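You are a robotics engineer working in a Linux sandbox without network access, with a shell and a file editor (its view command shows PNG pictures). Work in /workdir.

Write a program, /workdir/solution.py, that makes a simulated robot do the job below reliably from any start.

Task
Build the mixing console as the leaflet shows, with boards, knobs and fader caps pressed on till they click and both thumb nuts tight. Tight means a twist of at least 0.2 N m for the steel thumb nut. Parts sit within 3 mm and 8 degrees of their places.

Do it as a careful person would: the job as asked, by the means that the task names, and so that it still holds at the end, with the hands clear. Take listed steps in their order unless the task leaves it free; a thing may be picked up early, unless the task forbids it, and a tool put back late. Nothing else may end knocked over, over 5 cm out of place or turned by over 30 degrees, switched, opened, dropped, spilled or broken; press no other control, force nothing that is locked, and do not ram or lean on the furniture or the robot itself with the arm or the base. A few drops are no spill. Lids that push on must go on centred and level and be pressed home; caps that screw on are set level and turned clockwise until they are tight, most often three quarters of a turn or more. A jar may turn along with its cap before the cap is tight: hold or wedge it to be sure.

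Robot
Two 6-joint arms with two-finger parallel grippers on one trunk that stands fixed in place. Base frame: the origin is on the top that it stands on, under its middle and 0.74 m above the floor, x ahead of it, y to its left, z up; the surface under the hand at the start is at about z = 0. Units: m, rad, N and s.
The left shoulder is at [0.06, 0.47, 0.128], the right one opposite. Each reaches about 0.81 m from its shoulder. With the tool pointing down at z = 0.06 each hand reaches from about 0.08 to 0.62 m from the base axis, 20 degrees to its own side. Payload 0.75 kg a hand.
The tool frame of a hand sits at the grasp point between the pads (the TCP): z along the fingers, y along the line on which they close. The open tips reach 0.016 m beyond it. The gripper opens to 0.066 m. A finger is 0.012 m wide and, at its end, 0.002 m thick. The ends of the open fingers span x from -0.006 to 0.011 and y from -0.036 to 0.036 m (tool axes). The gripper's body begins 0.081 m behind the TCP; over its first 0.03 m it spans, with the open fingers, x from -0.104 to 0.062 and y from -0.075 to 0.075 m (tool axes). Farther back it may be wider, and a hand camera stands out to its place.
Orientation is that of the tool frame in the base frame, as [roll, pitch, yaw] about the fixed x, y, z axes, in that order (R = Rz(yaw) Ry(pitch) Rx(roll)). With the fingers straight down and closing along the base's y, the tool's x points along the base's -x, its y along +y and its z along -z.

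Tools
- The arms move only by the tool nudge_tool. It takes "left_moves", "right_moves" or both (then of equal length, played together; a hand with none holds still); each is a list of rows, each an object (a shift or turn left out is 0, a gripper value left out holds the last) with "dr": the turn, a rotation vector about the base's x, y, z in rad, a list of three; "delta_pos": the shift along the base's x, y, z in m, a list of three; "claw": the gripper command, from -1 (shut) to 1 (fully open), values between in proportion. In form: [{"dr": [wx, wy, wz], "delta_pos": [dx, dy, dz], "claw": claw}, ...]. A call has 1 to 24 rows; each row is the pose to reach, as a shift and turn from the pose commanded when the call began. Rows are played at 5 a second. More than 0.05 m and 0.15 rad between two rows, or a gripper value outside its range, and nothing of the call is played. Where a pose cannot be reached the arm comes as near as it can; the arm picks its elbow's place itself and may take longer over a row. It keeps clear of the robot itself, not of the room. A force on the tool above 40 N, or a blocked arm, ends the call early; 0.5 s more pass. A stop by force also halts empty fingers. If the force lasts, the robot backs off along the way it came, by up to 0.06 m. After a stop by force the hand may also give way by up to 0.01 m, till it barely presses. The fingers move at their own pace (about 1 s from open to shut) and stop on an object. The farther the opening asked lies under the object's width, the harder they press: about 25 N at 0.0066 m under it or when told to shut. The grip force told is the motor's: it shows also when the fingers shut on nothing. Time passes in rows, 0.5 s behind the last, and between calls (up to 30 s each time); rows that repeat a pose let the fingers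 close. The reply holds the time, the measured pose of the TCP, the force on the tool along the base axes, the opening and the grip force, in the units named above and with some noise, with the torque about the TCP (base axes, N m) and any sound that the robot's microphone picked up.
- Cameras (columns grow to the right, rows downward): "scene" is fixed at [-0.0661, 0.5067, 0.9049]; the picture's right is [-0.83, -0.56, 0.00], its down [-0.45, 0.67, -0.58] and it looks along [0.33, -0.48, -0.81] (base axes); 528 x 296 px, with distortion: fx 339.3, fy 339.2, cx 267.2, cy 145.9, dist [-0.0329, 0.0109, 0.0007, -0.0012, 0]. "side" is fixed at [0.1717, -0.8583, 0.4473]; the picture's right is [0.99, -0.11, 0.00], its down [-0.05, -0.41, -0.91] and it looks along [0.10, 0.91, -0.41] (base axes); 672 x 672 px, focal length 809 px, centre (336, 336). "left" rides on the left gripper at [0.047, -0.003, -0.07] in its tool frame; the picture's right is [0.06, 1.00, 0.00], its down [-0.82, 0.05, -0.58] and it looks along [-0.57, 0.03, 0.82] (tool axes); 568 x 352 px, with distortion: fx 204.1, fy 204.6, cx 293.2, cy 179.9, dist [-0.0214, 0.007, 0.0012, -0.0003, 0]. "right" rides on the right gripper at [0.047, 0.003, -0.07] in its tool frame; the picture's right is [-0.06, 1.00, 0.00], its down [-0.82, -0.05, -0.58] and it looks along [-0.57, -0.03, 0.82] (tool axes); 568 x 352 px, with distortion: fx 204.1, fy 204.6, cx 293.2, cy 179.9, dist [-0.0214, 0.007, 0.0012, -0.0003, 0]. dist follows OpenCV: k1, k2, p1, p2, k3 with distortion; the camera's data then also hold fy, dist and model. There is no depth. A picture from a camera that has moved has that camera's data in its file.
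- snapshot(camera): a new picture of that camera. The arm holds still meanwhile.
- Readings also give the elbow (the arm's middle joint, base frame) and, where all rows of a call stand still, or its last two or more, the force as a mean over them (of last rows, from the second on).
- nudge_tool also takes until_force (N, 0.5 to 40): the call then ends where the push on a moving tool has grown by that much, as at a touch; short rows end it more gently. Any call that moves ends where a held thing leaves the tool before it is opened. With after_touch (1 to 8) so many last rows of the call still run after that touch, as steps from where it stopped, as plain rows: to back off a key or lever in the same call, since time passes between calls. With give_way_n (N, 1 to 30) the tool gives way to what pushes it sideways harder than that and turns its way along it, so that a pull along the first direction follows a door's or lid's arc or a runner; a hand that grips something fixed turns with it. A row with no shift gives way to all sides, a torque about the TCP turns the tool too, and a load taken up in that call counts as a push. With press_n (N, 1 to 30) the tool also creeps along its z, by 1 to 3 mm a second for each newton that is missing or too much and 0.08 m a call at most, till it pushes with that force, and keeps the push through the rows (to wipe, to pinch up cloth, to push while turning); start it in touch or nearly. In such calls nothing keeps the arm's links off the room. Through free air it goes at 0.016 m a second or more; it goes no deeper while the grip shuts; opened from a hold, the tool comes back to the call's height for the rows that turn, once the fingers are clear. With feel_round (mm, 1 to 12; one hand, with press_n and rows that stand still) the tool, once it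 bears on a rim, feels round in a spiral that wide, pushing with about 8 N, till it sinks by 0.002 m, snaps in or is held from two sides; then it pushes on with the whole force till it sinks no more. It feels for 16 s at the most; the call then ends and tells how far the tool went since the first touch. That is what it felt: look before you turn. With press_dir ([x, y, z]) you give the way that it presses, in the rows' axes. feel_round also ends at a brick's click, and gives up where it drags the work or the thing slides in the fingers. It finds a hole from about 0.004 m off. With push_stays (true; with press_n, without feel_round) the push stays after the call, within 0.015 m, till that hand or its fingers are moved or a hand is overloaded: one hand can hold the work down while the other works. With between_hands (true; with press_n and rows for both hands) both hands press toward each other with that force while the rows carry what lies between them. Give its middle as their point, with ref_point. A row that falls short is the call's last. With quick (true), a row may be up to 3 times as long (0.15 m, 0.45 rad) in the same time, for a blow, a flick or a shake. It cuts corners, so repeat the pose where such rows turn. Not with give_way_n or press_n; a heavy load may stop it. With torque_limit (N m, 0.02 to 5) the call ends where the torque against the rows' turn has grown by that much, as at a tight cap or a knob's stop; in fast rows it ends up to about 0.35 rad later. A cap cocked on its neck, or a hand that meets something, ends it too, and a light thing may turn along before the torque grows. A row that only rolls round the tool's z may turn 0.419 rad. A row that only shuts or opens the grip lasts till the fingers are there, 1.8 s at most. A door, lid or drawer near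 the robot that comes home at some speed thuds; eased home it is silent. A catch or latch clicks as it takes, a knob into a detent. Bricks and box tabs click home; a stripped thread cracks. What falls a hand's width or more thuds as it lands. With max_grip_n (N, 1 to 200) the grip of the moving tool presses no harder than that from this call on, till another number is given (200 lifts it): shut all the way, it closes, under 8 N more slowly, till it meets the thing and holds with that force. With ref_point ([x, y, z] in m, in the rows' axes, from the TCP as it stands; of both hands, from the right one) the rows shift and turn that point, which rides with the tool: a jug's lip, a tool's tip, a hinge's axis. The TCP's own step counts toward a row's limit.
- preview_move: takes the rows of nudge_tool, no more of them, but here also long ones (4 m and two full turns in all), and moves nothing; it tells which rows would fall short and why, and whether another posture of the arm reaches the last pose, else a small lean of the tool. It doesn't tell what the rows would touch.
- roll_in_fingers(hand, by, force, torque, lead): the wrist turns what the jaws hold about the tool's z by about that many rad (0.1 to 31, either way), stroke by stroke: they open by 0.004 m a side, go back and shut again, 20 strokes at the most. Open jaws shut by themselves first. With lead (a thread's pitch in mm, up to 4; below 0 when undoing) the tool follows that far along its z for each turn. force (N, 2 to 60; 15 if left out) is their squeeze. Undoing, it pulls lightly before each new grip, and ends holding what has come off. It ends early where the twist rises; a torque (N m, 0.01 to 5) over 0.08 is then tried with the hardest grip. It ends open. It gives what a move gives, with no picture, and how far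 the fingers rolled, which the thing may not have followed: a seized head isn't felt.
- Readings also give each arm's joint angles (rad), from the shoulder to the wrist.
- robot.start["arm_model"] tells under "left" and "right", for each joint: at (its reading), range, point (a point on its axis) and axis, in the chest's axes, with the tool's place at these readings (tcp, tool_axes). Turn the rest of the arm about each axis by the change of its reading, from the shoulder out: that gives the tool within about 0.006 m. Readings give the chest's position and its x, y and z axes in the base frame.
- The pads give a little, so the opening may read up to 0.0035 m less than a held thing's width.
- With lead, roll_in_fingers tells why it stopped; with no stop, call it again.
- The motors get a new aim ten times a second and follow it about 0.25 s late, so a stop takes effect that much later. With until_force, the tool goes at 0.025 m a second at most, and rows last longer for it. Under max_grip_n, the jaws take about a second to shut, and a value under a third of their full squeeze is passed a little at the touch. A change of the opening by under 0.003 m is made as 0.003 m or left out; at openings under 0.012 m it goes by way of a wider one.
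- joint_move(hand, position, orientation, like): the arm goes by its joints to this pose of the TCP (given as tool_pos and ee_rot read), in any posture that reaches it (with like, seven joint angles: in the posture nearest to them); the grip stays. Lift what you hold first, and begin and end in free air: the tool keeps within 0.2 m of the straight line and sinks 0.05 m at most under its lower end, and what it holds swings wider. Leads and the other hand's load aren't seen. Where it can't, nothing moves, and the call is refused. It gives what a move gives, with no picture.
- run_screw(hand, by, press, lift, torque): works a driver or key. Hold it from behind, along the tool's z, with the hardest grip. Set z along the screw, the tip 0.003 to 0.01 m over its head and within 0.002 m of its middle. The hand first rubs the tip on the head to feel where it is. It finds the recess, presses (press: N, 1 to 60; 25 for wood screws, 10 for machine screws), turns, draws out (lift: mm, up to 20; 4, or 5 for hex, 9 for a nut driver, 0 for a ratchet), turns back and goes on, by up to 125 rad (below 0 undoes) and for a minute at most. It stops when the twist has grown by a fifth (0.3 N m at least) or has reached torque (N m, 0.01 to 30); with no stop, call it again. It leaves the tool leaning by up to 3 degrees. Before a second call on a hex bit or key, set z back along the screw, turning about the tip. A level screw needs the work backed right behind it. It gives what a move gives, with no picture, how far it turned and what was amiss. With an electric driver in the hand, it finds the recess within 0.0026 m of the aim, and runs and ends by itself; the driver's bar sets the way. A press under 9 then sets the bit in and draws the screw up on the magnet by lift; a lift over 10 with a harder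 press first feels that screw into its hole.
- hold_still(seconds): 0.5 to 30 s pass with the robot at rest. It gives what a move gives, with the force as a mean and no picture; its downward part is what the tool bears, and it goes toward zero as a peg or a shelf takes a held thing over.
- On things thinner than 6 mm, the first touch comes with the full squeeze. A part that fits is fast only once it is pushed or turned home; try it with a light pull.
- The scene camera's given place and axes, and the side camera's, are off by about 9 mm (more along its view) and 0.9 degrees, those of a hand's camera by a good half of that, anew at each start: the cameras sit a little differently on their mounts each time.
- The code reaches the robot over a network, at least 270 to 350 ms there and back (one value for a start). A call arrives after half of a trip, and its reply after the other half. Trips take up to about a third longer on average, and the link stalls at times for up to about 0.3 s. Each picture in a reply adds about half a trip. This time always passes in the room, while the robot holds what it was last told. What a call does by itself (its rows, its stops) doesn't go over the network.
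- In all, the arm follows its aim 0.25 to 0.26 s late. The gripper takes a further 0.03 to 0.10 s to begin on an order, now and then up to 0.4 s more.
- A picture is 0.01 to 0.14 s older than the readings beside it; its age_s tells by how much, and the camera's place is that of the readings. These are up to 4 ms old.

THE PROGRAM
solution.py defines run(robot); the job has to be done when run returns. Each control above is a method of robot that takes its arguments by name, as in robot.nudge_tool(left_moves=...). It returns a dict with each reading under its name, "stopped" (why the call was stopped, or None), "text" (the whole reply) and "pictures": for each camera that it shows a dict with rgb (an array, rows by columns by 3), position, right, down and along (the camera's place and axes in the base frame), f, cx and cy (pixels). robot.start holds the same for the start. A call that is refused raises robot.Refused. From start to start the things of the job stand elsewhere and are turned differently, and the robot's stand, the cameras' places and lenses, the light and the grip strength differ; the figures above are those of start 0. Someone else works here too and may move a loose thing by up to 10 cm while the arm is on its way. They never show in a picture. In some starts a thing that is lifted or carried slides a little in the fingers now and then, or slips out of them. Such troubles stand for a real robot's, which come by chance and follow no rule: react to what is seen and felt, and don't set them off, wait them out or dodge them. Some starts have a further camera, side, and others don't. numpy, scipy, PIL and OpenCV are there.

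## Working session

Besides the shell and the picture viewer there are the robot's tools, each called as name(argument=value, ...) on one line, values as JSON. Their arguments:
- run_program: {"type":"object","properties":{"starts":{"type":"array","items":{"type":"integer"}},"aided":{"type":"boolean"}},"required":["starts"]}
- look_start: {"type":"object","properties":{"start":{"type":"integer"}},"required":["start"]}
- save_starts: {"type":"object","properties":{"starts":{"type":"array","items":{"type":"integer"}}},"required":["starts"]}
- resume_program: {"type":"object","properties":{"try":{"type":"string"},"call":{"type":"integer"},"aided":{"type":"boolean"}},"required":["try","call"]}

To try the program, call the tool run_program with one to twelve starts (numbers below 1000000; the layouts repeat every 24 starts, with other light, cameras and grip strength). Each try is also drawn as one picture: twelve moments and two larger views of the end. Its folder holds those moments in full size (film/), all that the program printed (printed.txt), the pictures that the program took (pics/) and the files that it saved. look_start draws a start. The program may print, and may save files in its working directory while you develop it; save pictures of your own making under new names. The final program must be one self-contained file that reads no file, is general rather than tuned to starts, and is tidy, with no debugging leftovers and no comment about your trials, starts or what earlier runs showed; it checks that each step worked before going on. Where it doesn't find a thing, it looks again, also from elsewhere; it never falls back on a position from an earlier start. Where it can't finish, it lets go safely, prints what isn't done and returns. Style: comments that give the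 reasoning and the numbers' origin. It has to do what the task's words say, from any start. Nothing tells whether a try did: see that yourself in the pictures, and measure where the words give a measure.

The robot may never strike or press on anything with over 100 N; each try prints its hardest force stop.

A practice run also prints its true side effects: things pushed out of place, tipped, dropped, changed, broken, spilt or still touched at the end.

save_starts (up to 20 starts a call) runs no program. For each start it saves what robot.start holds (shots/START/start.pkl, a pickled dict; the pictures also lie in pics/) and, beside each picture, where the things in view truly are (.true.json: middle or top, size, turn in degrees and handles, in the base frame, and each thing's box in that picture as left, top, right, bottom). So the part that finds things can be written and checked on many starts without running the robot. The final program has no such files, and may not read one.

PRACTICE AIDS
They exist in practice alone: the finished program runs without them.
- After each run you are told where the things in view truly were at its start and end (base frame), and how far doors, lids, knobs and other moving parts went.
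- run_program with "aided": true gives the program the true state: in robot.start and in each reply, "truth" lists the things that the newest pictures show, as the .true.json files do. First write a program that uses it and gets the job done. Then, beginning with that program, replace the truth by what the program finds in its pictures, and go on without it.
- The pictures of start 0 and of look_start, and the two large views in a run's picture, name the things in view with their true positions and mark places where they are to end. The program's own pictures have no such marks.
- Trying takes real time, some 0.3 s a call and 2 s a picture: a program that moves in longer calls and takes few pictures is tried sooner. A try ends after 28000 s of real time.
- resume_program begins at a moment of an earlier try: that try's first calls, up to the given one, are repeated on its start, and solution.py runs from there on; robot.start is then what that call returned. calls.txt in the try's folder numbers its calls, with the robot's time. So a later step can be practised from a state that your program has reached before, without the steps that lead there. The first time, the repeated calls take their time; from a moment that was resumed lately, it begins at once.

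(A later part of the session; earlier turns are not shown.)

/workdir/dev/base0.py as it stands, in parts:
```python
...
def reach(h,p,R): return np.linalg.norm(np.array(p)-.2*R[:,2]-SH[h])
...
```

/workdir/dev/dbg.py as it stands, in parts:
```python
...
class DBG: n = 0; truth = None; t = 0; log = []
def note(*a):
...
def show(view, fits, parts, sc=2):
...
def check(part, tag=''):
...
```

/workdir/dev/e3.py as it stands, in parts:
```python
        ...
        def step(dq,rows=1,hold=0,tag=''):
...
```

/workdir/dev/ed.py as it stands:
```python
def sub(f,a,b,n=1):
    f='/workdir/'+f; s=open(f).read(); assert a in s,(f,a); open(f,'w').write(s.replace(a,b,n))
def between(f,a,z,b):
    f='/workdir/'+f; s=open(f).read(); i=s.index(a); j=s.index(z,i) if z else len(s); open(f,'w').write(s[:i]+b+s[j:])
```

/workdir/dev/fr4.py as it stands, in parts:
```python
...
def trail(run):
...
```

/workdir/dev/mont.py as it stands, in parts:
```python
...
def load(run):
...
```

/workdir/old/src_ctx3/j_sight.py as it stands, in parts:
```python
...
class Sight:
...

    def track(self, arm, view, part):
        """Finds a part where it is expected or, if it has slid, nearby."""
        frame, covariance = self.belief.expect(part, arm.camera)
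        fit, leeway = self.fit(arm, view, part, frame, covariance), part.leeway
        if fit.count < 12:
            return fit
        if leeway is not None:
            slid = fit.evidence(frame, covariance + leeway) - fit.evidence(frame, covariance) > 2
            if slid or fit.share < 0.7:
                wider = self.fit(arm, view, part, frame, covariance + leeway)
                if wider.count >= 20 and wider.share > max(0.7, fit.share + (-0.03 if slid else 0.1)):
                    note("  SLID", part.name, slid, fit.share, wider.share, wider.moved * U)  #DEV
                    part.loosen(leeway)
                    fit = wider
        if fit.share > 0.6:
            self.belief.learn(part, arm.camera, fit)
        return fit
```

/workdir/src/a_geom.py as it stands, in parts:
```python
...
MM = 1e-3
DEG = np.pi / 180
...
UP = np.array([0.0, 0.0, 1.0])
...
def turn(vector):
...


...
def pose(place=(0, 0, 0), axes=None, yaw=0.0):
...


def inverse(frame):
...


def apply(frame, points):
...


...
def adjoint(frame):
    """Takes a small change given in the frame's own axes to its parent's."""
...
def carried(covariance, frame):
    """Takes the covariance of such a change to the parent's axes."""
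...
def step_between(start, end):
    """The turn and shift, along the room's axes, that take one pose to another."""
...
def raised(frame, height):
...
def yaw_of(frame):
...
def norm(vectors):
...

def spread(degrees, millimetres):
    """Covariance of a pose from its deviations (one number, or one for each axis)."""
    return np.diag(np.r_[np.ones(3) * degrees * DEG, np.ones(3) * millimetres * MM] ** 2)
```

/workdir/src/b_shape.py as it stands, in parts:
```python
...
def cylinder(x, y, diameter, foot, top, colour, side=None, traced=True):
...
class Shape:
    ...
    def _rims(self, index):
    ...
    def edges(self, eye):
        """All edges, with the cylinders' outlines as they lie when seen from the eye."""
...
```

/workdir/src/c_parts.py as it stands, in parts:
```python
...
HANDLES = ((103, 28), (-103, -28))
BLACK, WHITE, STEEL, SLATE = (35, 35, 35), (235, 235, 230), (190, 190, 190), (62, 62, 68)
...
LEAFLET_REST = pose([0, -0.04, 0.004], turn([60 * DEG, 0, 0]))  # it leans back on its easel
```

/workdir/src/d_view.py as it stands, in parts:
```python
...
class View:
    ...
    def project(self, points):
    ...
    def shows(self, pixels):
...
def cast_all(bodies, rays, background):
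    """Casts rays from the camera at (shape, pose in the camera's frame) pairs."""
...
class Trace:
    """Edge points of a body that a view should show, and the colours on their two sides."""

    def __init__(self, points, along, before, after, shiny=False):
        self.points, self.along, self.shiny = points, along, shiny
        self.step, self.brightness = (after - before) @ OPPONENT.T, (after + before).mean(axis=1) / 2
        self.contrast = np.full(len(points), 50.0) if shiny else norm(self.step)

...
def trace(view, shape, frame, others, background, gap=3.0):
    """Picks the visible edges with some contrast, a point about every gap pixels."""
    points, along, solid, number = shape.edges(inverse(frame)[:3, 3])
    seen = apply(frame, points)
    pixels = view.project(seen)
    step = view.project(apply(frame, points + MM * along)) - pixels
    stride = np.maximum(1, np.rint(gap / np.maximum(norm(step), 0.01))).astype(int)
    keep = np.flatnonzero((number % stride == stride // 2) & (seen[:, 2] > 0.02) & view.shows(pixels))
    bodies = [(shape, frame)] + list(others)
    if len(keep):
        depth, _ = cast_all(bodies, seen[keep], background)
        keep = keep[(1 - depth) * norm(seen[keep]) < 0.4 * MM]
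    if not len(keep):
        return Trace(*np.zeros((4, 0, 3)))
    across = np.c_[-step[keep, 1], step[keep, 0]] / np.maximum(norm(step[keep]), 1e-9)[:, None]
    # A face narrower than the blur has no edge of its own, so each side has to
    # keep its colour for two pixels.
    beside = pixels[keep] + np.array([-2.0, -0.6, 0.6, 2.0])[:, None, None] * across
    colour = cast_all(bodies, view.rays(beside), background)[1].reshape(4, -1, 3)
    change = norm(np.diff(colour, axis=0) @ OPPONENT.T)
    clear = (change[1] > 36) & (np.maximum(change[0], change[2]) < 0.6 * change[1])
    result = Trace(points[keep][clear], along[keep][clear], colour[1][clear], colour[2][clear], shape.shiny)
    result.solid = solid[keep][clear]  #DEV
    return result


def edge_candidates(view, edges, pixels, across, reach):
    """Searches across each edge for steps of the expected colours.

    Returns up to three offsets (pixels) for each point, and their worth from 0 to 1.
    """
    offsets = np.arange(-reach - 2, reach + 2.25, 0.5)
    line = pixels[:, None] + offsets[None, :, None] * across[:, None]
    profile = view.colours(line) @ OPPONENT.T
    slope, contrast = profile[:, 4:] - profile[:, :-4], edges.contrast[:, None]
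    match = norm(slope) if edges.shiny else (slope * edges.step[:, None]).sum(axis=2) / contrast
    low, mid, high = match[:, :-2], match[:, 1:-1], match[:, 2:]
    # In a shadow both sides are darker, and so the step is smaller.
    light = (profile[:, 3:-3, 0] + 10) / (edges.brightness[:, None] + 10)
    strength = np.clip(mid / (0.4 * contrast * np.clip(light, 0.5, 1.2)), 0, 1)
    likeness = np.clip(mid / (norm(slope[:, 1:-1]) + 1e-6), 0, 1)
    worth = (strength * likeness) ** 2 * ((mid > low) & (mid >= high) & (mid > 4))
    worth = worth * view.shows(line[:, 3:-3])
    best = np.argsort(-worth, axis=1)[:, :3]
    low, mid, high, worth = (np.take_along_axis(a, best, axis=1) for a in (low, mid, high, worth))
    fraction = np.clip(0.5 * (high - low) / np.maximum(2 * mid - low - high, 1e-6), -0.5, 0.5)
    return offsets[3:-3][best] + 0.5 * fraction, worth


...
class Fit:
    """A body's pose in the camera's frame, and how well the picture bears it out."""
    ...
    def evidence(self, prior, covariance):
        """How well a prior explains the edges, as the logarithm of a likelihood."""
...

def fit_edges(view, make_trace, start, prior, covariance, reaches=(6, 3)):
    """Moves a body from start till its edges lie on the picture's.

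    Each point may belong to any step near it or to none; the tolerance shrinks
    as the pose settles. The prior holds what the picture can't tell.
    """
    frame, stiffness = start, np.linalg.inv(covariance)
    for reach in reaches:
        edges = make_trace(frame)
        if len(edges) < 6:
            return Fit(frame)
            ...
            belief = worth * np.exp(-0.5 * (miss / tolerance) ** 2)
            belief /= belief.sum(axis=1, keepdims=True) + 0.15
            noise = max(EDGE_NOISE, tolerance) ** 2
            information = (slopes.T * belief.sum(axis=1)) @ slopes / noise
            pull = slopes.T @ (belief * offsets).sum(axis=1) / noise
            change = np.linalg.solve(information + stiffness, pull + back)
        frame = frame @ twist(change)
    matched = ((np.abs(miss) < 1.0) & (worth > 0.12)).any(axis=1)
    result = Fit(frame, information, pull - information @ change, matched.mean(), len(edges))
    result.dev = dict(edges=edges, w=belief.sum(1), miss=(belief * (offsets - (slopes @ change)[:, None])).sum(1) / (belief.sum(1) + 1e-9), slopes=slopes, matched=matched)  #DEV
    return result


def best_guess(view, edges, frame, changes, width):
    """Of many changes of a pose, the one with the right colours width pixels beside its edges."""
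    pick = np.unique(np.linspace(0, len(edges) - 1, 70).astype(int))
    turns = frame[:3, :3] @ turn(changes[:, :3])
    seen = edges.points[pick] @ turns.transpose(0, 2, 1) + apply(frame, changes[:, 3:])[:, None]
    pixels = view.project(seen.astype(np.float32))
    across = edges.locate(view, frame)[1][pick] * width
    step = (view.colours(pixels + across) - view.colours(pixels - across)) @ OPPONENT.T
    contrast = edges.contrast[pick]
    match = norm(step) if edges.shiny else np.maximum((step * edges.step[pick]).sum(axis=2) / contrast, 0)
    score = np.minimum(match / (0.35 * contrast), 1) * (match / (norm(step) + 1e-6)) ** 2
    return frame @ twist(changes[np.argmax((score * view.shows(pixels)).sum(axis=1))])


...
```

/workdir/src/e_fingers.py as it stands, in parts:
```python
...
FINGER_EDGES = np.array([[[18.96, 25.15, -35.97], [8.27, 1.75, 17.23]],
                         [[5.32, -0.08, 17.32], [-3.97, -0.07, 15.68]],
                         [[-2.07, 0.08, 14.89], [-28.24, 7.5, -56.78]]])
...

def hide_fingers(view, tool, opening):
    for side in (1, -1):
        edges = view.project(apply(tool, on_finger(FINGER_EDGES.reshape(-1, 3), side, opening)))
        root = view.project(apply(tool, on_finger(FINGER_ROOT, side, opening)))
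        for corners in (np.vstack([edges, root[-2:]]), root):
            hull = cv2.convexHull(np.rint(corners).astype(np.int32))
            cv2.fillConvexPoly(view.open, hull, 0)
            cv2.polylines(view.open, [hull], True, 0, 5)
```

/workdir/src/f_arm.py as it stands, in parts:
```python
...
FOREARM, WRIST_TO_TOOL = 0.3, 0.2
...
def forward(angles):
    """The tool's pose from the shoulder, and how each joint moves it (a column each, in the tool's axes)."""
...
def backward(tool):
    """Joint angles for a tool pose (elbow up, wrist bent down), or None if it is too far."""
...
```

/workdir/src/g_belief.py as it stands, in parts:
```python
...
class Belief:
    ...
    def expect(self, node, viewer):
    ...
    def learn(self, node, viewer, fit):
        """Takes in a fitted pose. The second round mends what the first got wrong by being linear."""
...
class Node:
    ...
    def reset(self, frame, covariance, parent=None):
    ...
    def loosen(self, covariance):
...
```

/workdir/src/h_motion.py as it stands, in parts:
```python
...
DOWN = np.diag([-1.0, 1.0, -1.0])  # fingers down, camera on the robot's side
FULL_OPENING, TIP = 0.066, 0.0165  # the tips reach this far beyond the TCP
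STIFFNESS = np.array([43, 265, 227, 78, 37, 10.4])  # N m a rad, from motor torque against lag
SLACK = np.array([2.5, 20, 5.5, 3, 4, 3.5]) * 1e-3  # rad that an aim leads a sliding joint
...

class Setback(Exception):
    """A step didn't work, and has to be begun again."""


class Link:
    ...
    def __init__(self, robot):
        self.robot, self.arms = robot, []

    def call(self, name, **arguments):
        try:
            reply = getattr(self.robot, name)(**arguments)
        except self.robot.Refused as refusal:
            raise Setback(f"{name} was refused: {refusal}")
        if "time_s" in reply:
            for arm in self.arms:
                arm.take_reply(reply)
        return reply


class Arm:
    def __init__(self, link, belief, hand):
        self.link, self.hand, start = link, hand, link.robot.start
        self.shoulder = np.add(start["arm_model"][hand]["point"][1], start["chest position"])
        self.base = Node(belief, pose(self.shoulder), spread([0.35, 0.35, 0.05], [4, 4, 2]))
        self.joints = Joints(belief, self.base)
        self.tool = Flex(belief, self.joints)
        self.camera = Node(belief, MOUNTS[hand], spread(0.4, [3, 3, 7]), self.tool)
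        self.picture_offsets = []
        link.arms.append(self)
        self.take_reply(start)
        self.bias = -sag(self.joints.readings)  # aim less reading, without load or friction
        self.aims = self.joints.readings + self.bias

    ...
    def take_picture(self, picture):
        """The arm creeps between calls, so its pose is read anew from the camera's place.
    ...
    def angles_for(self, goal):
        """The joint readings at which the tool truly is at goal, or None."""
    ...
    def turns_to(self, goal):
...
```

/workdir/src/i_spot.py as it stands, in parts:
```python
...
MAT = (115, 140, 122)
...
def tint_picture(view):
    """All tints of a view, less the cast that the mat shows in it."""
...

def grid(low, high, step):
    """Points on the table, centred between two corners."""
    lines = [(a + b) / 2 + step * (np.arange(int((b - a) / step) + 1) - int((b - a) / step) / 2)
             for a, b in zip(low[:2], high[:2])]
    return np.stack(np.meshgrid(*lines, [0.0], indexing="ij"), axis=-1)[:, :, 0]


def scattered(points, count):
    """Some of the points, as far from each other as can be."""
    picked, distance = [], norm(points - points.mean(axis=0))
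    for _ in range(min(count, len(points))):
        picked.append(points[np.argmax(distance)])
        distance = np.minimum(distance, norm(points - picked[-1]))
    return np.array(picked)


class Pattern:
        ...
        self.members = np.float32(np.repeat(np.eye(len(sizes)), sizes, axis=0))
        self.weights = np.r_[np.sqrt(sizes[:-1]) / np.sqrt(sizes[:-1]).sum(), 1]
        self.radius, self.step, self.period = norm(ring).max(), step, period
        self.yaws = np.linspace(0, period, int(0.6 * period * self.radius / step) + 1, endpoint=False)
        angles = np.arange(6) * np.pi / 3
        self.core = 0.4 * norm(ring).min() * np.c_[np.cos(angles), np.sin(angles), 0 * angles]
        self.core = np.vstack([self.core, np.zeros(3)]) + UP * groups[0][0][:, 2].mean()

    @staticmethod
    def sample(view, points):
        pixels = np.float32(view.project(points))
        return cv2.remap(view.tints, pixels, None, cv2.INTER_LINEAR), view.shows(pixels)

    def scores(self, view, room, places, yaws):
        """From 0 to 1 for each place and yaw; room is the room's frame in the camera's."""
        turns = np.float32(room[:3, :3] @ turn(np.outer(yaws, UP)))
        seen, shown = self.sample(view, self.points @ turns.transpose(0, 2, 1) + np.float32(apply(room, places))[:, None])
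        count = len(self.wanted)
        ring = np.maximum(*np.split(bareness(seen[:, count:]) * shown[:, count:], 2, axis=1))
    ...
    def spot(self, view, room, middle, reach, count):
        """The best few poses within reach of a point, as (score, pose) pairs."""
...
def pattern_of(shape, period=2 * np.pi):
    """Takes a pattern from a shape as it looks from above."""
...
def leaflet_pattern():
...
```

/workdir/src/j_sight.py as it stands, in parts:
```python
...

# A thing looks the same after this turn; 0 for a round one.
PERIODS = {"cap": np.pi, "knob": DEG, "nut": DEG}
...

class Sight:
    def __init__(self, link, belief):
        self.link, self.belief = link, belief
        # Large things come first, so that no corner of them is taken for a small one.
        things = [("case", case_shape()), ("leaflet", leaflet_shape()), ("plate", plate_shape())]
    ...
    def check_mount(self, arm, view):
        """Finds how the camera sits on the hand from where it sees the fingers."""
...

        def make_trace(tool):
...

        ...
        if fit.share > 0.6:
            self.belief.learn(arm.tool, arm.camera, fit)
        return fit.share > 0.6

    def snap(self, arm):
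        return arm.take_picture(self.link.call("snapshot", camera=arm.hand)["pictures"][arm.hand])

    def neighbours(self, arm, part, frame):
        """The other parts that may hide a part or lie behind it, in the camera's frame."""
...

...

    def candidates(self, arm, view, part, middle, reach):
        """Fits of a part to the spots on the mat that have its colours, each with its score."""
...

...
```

```bash
cd /workdir/dev; python3 - <<'E'
from ed import *
# balanced share
sub('src/d_view.py','''    def __init__(self, points, along, before, after, shiny=False):
        self.points, self.along, self.shiny = points, along, shiny
''','''    def __init__(self, points, along, before, after, solid, shiny=False):
        self.points, self.along, self.shiny = points, along, shiny
        self.weights = np.bincount(solid)[solid] ** -0.5  # so that small details count beside long edges
''')
sub('src/d_view.py','return Trace(*np.zeros((4, 0, 3)))','return Trace(*np.zeros((4, 0, 3)), keep)')
between('src/d_view.py','    result = Trace(points[keep][clear]','def edge_cand','''    keep = keep[clear]
    return Trace(points[keep], along[keep], colour[1][clear], colour[2][clear], solid[keep], shape.shiny)


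''')
sub('src/d_view.py','''    result = Fit(frame, information, pull - information @ change, matched.mean(), len(edges))
''','''    share = np.average(matched, weights=edges.weights)
    result = Fit(frame, information, pull - information @ change, share, len(edges))  #DEV
''')
between('src/d_view.py','    result.dev = dict(edges','def best_guess','''    result.dev = dict(edges=edges, matched=matched); return result  #DEV
    return Fit(frame, information, pull - information @ change, share, len(edges))


''')
between('src/e_fingers.py','    result = Trace(points[keep]','def hide_f','''    return Trace(points[keep], along[keep], dark, behind, np.zeros(keep.sum(), int))


''')
sub('src/b_shape.py','''
    @staticmethod
    def _join''','''        # Points all over it, for keeping the hands clear.
        skin = [edge[0][::4] for index in np.flatnonzero(self.half[:, 2] > 0.1 * MM) for edge in self._rims(index)]
        skin += [grid(middle - half, middle + half, 0.015).reshape(-1, 3) + UP * (middle + half)
                 for middle, half in zip(self.middle[~self.round], self.half[~self.round])]
        self.skin = np.vstack(skin)

    @staticmethod
    def _join''')
s=open('/workdir/src/i_spot.py').read(); g=s[s.index('def grid'):s.index('def scattered')]
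sub('src/i_spot.py',g,''); sub('src/a_geom.py','def spread',g+'def spread')

between('src/h_motion.py','STIFFNESS =','class Setback','''STIFFNESS = np.array([240, 220, 400, 60, 150, 10])  # N m a rad, from motor torque against lag


def sag(angles):
    """How far the joints hang below their aims: up to 30 mrad in the shoulder at full reach."""
    return np.eye(6)[1] * 0.08 * (norm(forward(angles)[0][:2, 3]) - 0.18)


def slack(angles):
    """How far (rad) an aim has to lead its joint to make it slide. The shoulder's grows with its load."""
    return np.array([2.5, 14 + 19 * norm(forward(angles)[0][:2, 3]), 5.5, 3, 4, 3.5]) * 1e-3


''')
sub('src/h_motion.py','self.robot, self.arms = robot, []','self.robot, self.arms, self.clicks = robot, [], 0')
sub('src/h_motion.py','''        if "time_s" in reply:''','''        self.clicks += any(sound in str(reply.get("heard")) for sound in ("snap", "click"))
        if "time_s" in reply:''')
sub('src/h_motion.py','self.picture_offsets = []','self.picture_offsets, self.held = [], None')
between('src/h_motion.py','    # Moves',None,'''    # Moves

    def play(self, aims, opening=None):
        """Plays a row for each set of aims, less than half a turn in each call."""
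        for first in range(0, len(aims), 22):
            start, some = forward(self.aims)[0], aims[first:first + 22]
            steps = [step_between(start, forward(aim)[0]) for aim in some]
            rows = [{"dr": step[:3].tolist(), "delta_pos": step[3:].tolist()} for step in steps]
            if opening is not None:
                rows[0]["claw"] = float(np.clip(2 * opening / FULL_OPENING - 1, -1, 1))
            reply = self.link.call("nudge_tool", **{f"{self.hand}_moves": rows})
            self.aims = self.joints.readings + self.bias if reply["stopped"] else some[-1]
            trail(self, reply)  #DEV
            if reply["stopped"]:
                raise Setback(f"the {self.hand} arm stopped: {reply['stopped']}")

    def turn_joints(self, turns, pace, opening=None, free=True):
        """The aims lead each joint by its slack, and end with no lead, so that nothing creeps on.

        In free air, what the joints then lag is taken for bias.
        """
        start = self.joints.readings
        whole = step_between(forward(start)[0], forward(start + turns)[0])
        for count in itertools.count(1 + int(max(norm(whole[3:]) / pace, norm(whole[:3]) / 0.13))):
            way = way_between(start, start + turns, count)
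            if way is None or count > 100:
                raise Setback(f"a way is out of the {self.hand} arm's reach")
            signs = np.clip(np.diff(way, axis=0) * count / 0.0008, -1, 1)
            bias = [self.bias + sag(start) - sag(angles) for angles in way]
            aims = way + bias + np.vstack([signs, signs[-1]]) * [slack(angles) for angles in way]
            aims = [*aims, *[aims[-1]] * (1 if pace < 0.005 else 2), way[-1] + bias[-1]]
            if fits_rows([self.aims] + aims):
                break
        self.bias = bias[-1]
        self.play(aims, opening)
        DBG.moves.append((DBG.n, self.hand, start, turns, pace, free, self.bias, self.joints.readings))  #DEV
        if free:
            self.bias = self.bias + 0.6 * np.clip(way[-1] - self.joints.readings, -0.03, 0.03)

    def move(self, goal, pace=0.035, opening=None, free=True):
        """Goes straight to goal at pace metres a row."""
        self.turn_joints(self.turns_to(goal), pace, opening, free)

    def miss(self, goal, point):
        """The turn and shift from where a point (in the tool's frame) is to where goal puts it."""
        return step_between(self.tool.pose @ pose(point), goal @ pose(point))

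    def creep(self, step, point, free=True):
        """A small, exact move of such a point, at the cost of a slight lean.

        Waist and elbow stay as they are: they stick and jump, and on long levers.
        """
        screws = np.kron(np.eye(2), self.tool.pose[:3, :3]) @ adjoint(inverse(pose(point))) @ self.joints.screws
        turns, used = np.zeros(6), [1, 3, 4, 5]
        turns[used] = np.linalg.solve(screws[2:, used], step[2:])
        self.turn_joints(turns, 0.0025, free=free)

    def settle(self, goal, point, tolerance, lever=0.02):
        """Brings a point, and all within lever of it, to goal; the height needn't be as exact."""
        for _ in range(5):
            miss = self.miss(goal, point)
            note("   settle", miss * U)  #DEV
            miss[5] *= abs(miss[5]) > 1.2 * MM
            if norm(np.r_[miss[2] * lever, miss[3:]]) < tolerance:
                return
            if norm(miss[3:5]) > 4 * MM:
                self.move(goal, 0.004)
            else:
                self.creep(miss, point)

    def bear(self, force, point, depth=0.0):
        """Presses a point, which is in touch or within depth of it, straight down with some newtons."""
        push = self.tool.pose[:3, :3].T @ -UP * force
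        give = self.joints.screws.T @ np.r_[np.cross(point, push), push] / STIFFNESS
        aims = self.joints.readings + self.turns_to(raised(self.tool.pose, -depth)) + self.bias + give
        count = 1 + int(np.abs(aims - self.aims).max() / 0.012)
        # The joints' friction takes about a second to pass the force on.
        self.play([*np.linspace(self.aims, aims, count + 1)[1:], *[aims] * (4 if force else 2)])

    def set_opening(self, opening):
        self.play([self.aims], opening)
''')
sub('src/h_motion.py','class Setback','''def way_between(start, end, count):
    """Joint angles along a straight way of the tool, or None if it leaves the arm's reach."""
    places = np.linspace(forward(start)[0][:3, 3], forward(end)[0][:3, 3], count + 1)
    # Turning as the joints would keeps the wrist's roll within its range.
    way = [backward(pose(place, forward(angles)[0][:3, :3]))
           for place, angles in zip(places, np.linspace(start, end, count + 1))]
    return None if any(angles is None for angles in way) else np.array(way)


def fits_rows(aims):
    poses = [forward(aim)[0] for aim in aims]
    steps = np.array([step_between(*pair) for pair in zip(poses, poses[1:])])
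    return norm(steps[:, :3]).max() < 0.14 and norm(steps[:, 3:]).max() < 0.048


class Setback''')

between('src/j_sight.py','# A thing looks','class Sight','''# A thing looks the same after this turn.
PERIODS = {"cap": np.pi, "knob": DEG, "nut": DEG}
# Turned end for end about this y, a thing looks nearly the same: its fader or its dial stays in place.
FALSE_MIDDLES = {"board": -13 * MM, "meter": 1.5 * MM}


class Part(Node):
    def __init__(self, belief, kind, shape, colour=None):
        super().__init__(belief, np.eye(4), np.zeros((6, 6)))
        self.kind, self.shape, self.colour = kind, shape, colour
        self.name = f"{colour} {kind}" if colour else kind
        self.period = PERIODS.get(kind, 2 * np.pi)
        self.rest = LEAFLET_REST if kind == "leaflet" else np.eye(4)
        self.pattern = leaflet_pattern() if kind == "leaflet" else pattern_of(shape, self.period)
        self.found = False
        self.leeway = None  # how it may slide unseen

    @property
    def place(self):
        return self.pose[:3, 3]

    @property
    def loose(self):
        return self.parent is None and self.kind not in ("case", "leaflet")

    def lay_down(self, frame, degrees, millimetres):
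        """Takes it to lie on the table, about under a pose."""
        flat = frame @ inverse(self.rest)
        doubt = carried(spread([0.05, 0.05, degrees], [millimetres, millimetres, 0.1]), inverse(self.rest))
        # The easel's lean and ledge are known only roughly.
        self.reset(pose(flat[:3, 3] * [1, 1, 0], yaw=yaw_of(flat)) @ self.rest,
                   doubt + spread(2, 3) * (self.kind == "leaflet"))
        self.found, self.leeway = True, spread([0, 0, min(8, 0.25 / self.shape.radius)], [4, 4, 0])


''')
between('src/j_sight.py','    def candidates',None,'''    def track(self, arm, view, part):
        """Looks for a part where it is expected or may have slid to; None if too little of it shows."""
        frame, covariance = self.belief.expect(part, arm.camera)
        fit, leeway, slid = self.fit(arm, view, part, frame, covariance), part.leeway, False
        DBG.fits.append((part, fit))  #DEV
        if fit.count < 10:
            return None
        if leeway is not None and (fit.share < 0.65 or fit.gain(frame, covariance, leeway) > 3):
            wider = self.fit(arm, view, part, frame, covariance + leeway)
            slid = wider.count >= 12 and wider.share > max(0.65, fit.share - 0.02)
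            slid = slid and wider.gain(frame, covariance, leeway) > 3
            if slid:
                note("  SLID", part.name, fit.share, wider.share, wider.gain(frame, covariance, leeway), wider.moved * U); DBG.fits[-1] = part, wider  #DEV
                part.loosen(leeway)
                fit = wider
        if fit.share > 0.55:
            self.belief.learn(part, arm.camera, fit)
        return bool(fit.share > 0.55)

    def check_way_round(self, arm, view, part):
        """Tries a part that has a near twin the other way round too, and keeps the better."""
        if part.kind in FALSE_MIDDLES:
            frame = inverse(arm.camera.pose) @ part.pose
            twin = frame @ pose([0, 2 * FALSE_MIDDLES[part.kind], 0], yaw=np.pi)
            same, other = (self.fit(arm, view, part, guess, spread([0.3, 0.3, 1], [1, 1.5, 0.5])) for guess in (frame, twin))
            note("  way round", part.name, same.share, other.share)  #DEV
            if other.share > same.share:
                part.lay_down(arm.camera.pose @ other.frame, 20, 50)
                self.belief.learn(part, arm.camera, other)

    def find(self, arm, view, part):
        """Searches the mat for a part: first by its colours, then by its edges."""
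        camera, covariance = self.belief.expect(arm.camera, None)
        room, pattern, tilt = inverse(camera), part.pattern, np.sqrt(np.trace(covariance[:3, :3]) / 3)
        doubt = carried(spread(np.array([tilt, tilt, 0.7 * pattern.step / pattern.radius]) / DEG,
                               np.array([0.7, 0.7, 0.1]) * pattern.step / MM), inverse(part.rest))
        # A cut-off corner of a large thing can look like a small one, so those have to show whole.
        least_shown, least_score = (np.interp(pattern.radius, (0.04, 0.12), ends) for ends in ((0.93, 0.5), (0.45, 0.25)))
        fits = []
        for score, place in pattern.spot(view, room, camera[:3, 3], 1.15 * camera[2, 3], 5):
            frame, points = room @ place @ part.rest, apply(room @ place, pattern.points)
            taken = cast_all(self.neighbours(arm, part, frame), points.mean(axis=0, keepdims=True), MAT)[0][0]
            if score > least_score and np.isinf(taken) and view.shows(view.project(points)).mean() > least_shown:
                eye = np.r_[0, 0, 0, inverse(frame)[:3, 3]]
                fit = self.fit(arm, view, part, frame, doubt + np.outer(eye, eye) * (0.01 + tilt) ** 2)
                DBG.cands.append((part.name, score, fit.share, fit.count, place[:2, 3]))  #DEV
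                if fit.share > 0.7:
                    fits.append((score * fit.share ** 4, fit))
        if fits:
            fit = max(fits, key=lambda pair: pair[0])[1]
            part.lay_down(camera @ fit.frame, 20, 50)
            self.belief.learn(part, arm.camera, fit)
            DBG.fits.append((part, fit)); check(part, "found")  #DEV

    def look(self, arm, parts):
        """Takes a picture and tracks some parts in it."""
        view = self.snap(arm)
        result = {part: self.track(arm, view, part) for part in parts}; show(view); return result  #DEV
        return {part: self.track(arm, view, part) for part in parts}

    def take_stock(self, arm, view, parts=None):
        """Checks that the things in view are still there, and searches it for the missing ones."""
        view.tints = tint_picture(view)
        lying = [part for part in parts or self.parts if part.parent is None]
        for part in lying:
            offset = part.place - arm.camera.pose[:3, 3]
            if part.found and part.kind != "leaflet" and norm(offset[:2]) < part.shape.radius - offset[2]:
                shown = view.shows(view.project(apply(inverse(arm.camera.pose) @ part.pose, part.shape.skin))).mean()
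                if shown > 0.35 and self.track(arm, view, part) is False and part.loose and shown > 0.7:
                    note("  GONE", part.name)  #DEV
                    part.found = False
        for part in lying:
            if not part.found:
                self.find(arm, view, part)
        show(view)  #DEV
''')
between('src/j_sight.py','    def snap','    def neighbours','''    def snap(self, arm, calibrate=False):
        view = arm.take_picture(self.link.call("snapshot", camera=arm.hand)["pictures"][arm.hand])
        if calibrate:
            self.check_mount(arm, view)
        hide_fingers(view, inverse(arm.camera.frame), arm.opening)
        return view

''')
sub('src/j_sight.py','''            self.belief.learn(arm.tool, arm.camera, fit)
        return fit.share > 0.6
''','''            self.belief.learn(arm.tool, arm.camera, fit)
''')
sub('src/d_view.py','''

def fit_edges''','''
    def gain(self, prior, covariance, leeway):
        """How much better the edges are explained if the body has slid."""
        return self.evidence(prior, covariance + leeway) - self.evidence(prior, covariance)


def fit_edges''')
E
cat > ../src/k_plan.py <<'E'


# ---------------------------------------------------------------------------
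# Choosing arm, grip and way, by reach and by room for the hand.
# ---------------------------------------------------------------------------

# The hand behind its fingers (mm, tool axes; middles and half sizes): the
# fingers' rails, the block opposite the camera, the camera, the wrist.
HAND_BOXES = np.array([[[0, 0, -115], [38, 75, 34]], [[-60, 0, -118], [58, 27, 34]],
                       [[48, 0, -92], [22, 25, 32]], [[0, 0, -180], [40, 40, 50]]]) * MM
# The robot's own post with its pole, and the feet of the arms.
STAND = Shape([cylinder(0, 0, 98, 0, 70, BLACK)] + [cylinder(60, y, 215, 0, 25, BLACK) for y in (470, -470)]
              + [cylinder(-0.1 * z, 0, 44, z, z + 15, BLACK) for z in range(70, 400, 30)]
              + [cylinder(60, y, 130, z, z + 20, BLACK) for y in (470, -470) for z in range(25, 160, 40)])
TRAVEL_HEIGHT = 0.072  # under a carried part: the console is 55 mm high at its handles
OVERVIEW_HEIGHT = 0.12  # of an empty hand's TCP: a whole board shows from there
Grip = collections.namedtuple("Grip", "frame width cost")  # the tool's pose in a part's frame
Plan = collections.namedtuple("Plan", "cost arm grip opening end")


def tool_at(tip, yaw=0.0, lean=0.0):
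    """The tool's pose from where its fingertips are. A lean leaves the pads upright."""
    return pose(tip, turn(UP * yaw) @ DOWN @ turn([0, lean, 0])) @ pose(-UP * TIP)


def grips_of(part):
    """The pads touch near their tips, so those reach far down: a part then pivots least."""
    round_about = range(0, 360, 30)
    # For each way to grip: the tips' place (mm), the width there (mm), the yaws, a cost.
    ways = {"meter": [((0, 0, 8), 48, (90, 270), 0)],
            "board": [((0, 6, 4.5), 12, (90, 270), 0)],  # by the fader's body, near the middle
            "plate": [((x, 0.3 * y, 18), 10.5, (90, 270), 0) for x, y in HANDLES],
            "cap": [((0, 0, 4), 13.8, (90, 270), 0), ((0, 0, 4), 21.9, (0, 180), 0.15)],
            "knob": [((0, 0, 5), 18, round_about, 0)],
            "nut": [((0, 0, 5), 24.2, round_about, 0)]}[part.kind]
    leans = (0,) if part.kind == "plate" else (0, -12, 12, -22)
    return [Grip(tool_at(np.array(tip) * MM, yaw * DEG, lean * DEG), width * MM, cost + (lean / 30) ** 2)
            for tip, width, yaws, cost in ways for yaw in yaws for lean in leans]


def box_distance(points, middle, half):
    beyond = np.abs(points - middle) - half
    return (norm(np.maximum(beyond, 0)) + np.minimum(beyond.max(axis=-1), 0)).min(initial=1.0)


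def overhead(tool, part=None, grip=None):
    """The pose above a tool pose at which the hand, or the part in it, passes over everything."""
    if part is None:
        return raised(tool, max(0, OVERVIEW_HEIGHT - tool[2, 3]))
    return raised(tool, max(0, TRAVEL_HEIGHT - apply(tool @ inverse(grip), part.shape.corners)[:, 2].min()))


class Planner:
    """Plans among the things as they lie now; part is the one that is to be moved."""

    def __init__(self, arms, parts, part=None):
        self.arms, self.part, self.efforts = arms, part, {}
        self.points = np.vstack([STAND.skin] + [apply(other.pose, other.shape.skin)
                                                for other in parts if other.found and other is not part])
        self.tall = self.points[self.points[:, 2] > 0.045]

    def finger_room(self, tool, opening):
        """Distance to the nearest thing. Each finger widens from its tip as FINGER_EDGES tell."""
        x, y, z = apply(inverse(tool), self.points[norm(self.points - tool[:3, 3]) < 0.1]).T
        back, out = np.minimum(TIP - z, 0.08), np.abs(y) - opening / 2
        return np.max([-back, x - 9 * MM - 0.2 * back, -x - 5 * MM - 0.365 * back,
                       out - 2 * MM - 0.44 * back, 0.1 * back - out], axis=0).min(initial=1.0)

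    def hand_room(self, arm, tool):
        points = apply(inverse(tool), self.tall)
        # The forearm runs from the wrist towards the shoulder, about level.
        wrist = apply(tool, -UP * WRIST_TO_TOOL)
        towards = arm.shoulder - wrist
        forearm = apply(inverse(pose(wrist, yaw=np.arctan2(towards[1], towards[0]))), self.tall)
        return min(box_distance(points[:, None], *HAND_BOXES.transpose(1, 0, 2)),
                   box_distance(forearm[self.tall[:, 2] > 0.17], [0.1, 0, 0], [0.1, 0.025, 0.025]))

    def effort(self, arm, tool, opening):
        """What speaks against working at a pose: 0 if nothing, 1 if it is tight, inf if it can't be."""
        key = arm.hand, round(opening, 4), (tool.round(4) + 0.0).tobytes()
        if key not in self.efforts:
            self.efforts[key] = np.inf
            margin = min(arm.margin(tool), arm.margin(raised(tool, max(0, 0.1 - tool[2, 3]))))
            if margin > 0.02:
                fingers, hand = self.finger_room(tool, opening), self.hand_room(arm, tool)
                if fingers > -2 * MM and hand > 0:
                    lacks = np.maximum(1 - np.array([margin / 0.3, fingers / (4 * MM), hand / 0.025]), 0)
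                    self.efforts[key] = lacks ** 2 @ [1, 1.5, 2]
        return self.efforts[key]

    def carry(self, start, ends, arms=None):
        """The best way for one arm to take the part from a pose to one of some others."""
        best = Plan(np.inf, None, None, None, None)
        for arm, grip in itertools.product(arms or self.arms, grips_of(self.part)):
            tool = start @ grip.frame
            # Between close neighbours the fingers open less wide.
            cost, opening = min((self.effort(arm, tool, grip.width + spare) + extra, grip.width + spare)
                                for spare, extra in ((14 * MM, 0), (8 * MM, 0.2)))
            cost += grip.cost
            if cost < best.cost:
                roll = arm.angles_for(tool)[5]
                for index, end in enumerate(ends):
                    total = cost + self.effort(arm, end @ grip.frame, grip.width + 8 * MM)
                    if total < best.cost:
                        total += 0.02 * abs(roll) + 0.05 * abs(arm.angles_for(end @ grip.frame)[5] - roll)
                        best = min(best, Plan(total, arm, grip, opening, index), key=lambda plan: plan.cost)
        return best

    def free_places(self, places):
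        """Poses of the part at some places on the table where it has room, the roomiest first."""
        shape, result = self.part.shape, []
        for place in places:
            near = self.points[norm(self.points[:, :2] - place[:2]) < shape.radius + 0.04] * [1, 1, 0]
            for yaw in np.arange(0, min(self.part.period, np.pi), np.pi / 4):
                frame = pose(place, yaw=yaw)
                room = box_distance(apply(inverse(frame), near), shape.centre, shape.high - shape.centre)
                if room > 0.01 and min(norm(place[:2] - arm.shoulder[:2]) for arm in self.arms) > 0.18:
                    result.append((min(room, 0.035) - 0.1 * norm(place - places.mean(axis=0)), frame))
        return [frame for _, frame in sorted(result, key=lambda pair: -pair[0])]

    def turns_of(self, frame, period):
        return [frame @ pose(yaw=yaw) for yaw in np.arange(0, 2 * np.pi - DEG, max(period, 30 * DEG))]

    def relay(self, start, ends):
        """The best way to lay the part down between the arms, for a second grip: a plan and that pose."""
        best, place = Plan(np.inf, None, None, None, None), None
        for free in self.free_places(grid([0.07, -0.1], [0.35, 0.1], 0.02).reshape(-1, 3))[:8]:
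            for stop in self.turns_of(free, np.pi)[:1 + (self.part.period > np.pi)]:
                stops = self.turns_of(stop, self.part.period)
                first = self.carry(start, stops)
                if first.cost < best.cost:
                    cost = first.cost + self.carry(stop, ends).cost
                    if cost < best.cost:
                        best, place = first._replace(cost=cost), stops[first.end]
        return best, place

    def viewpoint(self, arm, spot, height):
        """A tool pose that has a spot on the table in the part of the picture above the fingers."""
        options = []
        for lean, aside in itertools.product((-11, -28, 6), (0, 0.3, 0.6, 0.9)):
            # That part's middle is 11 degrees off the tool's axis.
            eye = spot + height * np.array([np.tan((lean + 11) * DEG), aside * np.sign(arm.shoulder[1] - spot[1]), 1])
            tool = pose(eye, DOWN @ turn([0, lean * DEG, 0])) @ pose(-arm.camera.frame[:3, 3])
            options.append((self.effort(arm, tool, FULL_OPENING) + abs(lean + 11) / 100 + aside / 2, tool))
        cost, tool = min(options, key=lambda option: option[0])
        return tool if cost < np.inf else None

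    def way_room(self, arm, stops):
        room = 1.0
        for start, end in zip(stops, stops[1:]):
            start, end = arm.angles_for(start), arm.angles_for(end)
            way = None if start is None or end is None else way_between(start, end, 12)
            if way is None:
                return -1.0
            for angles in way:
                tool = arm.base.frame @ forward(angles + arm.joints.errors)[0]
                room = min(room, self.hand_room(arm, tool), self.finger_room(tool, arm.opening))
                if arm.held:
                    shape, points = arm.held.shape, apply(inverse(tool @ arm.held.frame), self.tall)
                    room = min(room, box_distance(points, shape.centre, shape.high - shape.centre))
        return room

    def route(self, arm, start, goal):
        """Stops from one high pose to another: straight, or by a roomier spot where the hand turns."""
        enough = min(0.018, self.way_room(arm, [start, start]), self.way_room(arm, [goal, goal])) - 0.004
        best, middle = (self.way_room(arm, [start, goal]), [goal]), (start[:3, 3] + goal[:3, 3]) / 2
        offsets = sorted(itertools.product((0, -0.07, 0.07, -0.14, 0.14), (0, -0.08, 0.08), (0, 0.08)), key=norm)
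        for offset in offsets:
            stops = [pose(middle + offset, start[:3, :3]), pose(middle + offset, goal[:3, :3]), goal]
            if best[0] < enough and min(map(arm.margin, stops[:2])) > 0:
                best = max(best, (self.way_room(arm, [start] + stops), stops), key=lambda pair: pair[0])
        note("  route", best[0] * 1e3, enough * 1e3, len(best[1])) if len(best[1]) > 1 or best[0] < 0.01 else None  #DEV
        return best[1]
E
sed -i '1i import collections' ../src/a_geom.py
```

```text
(no output)
```

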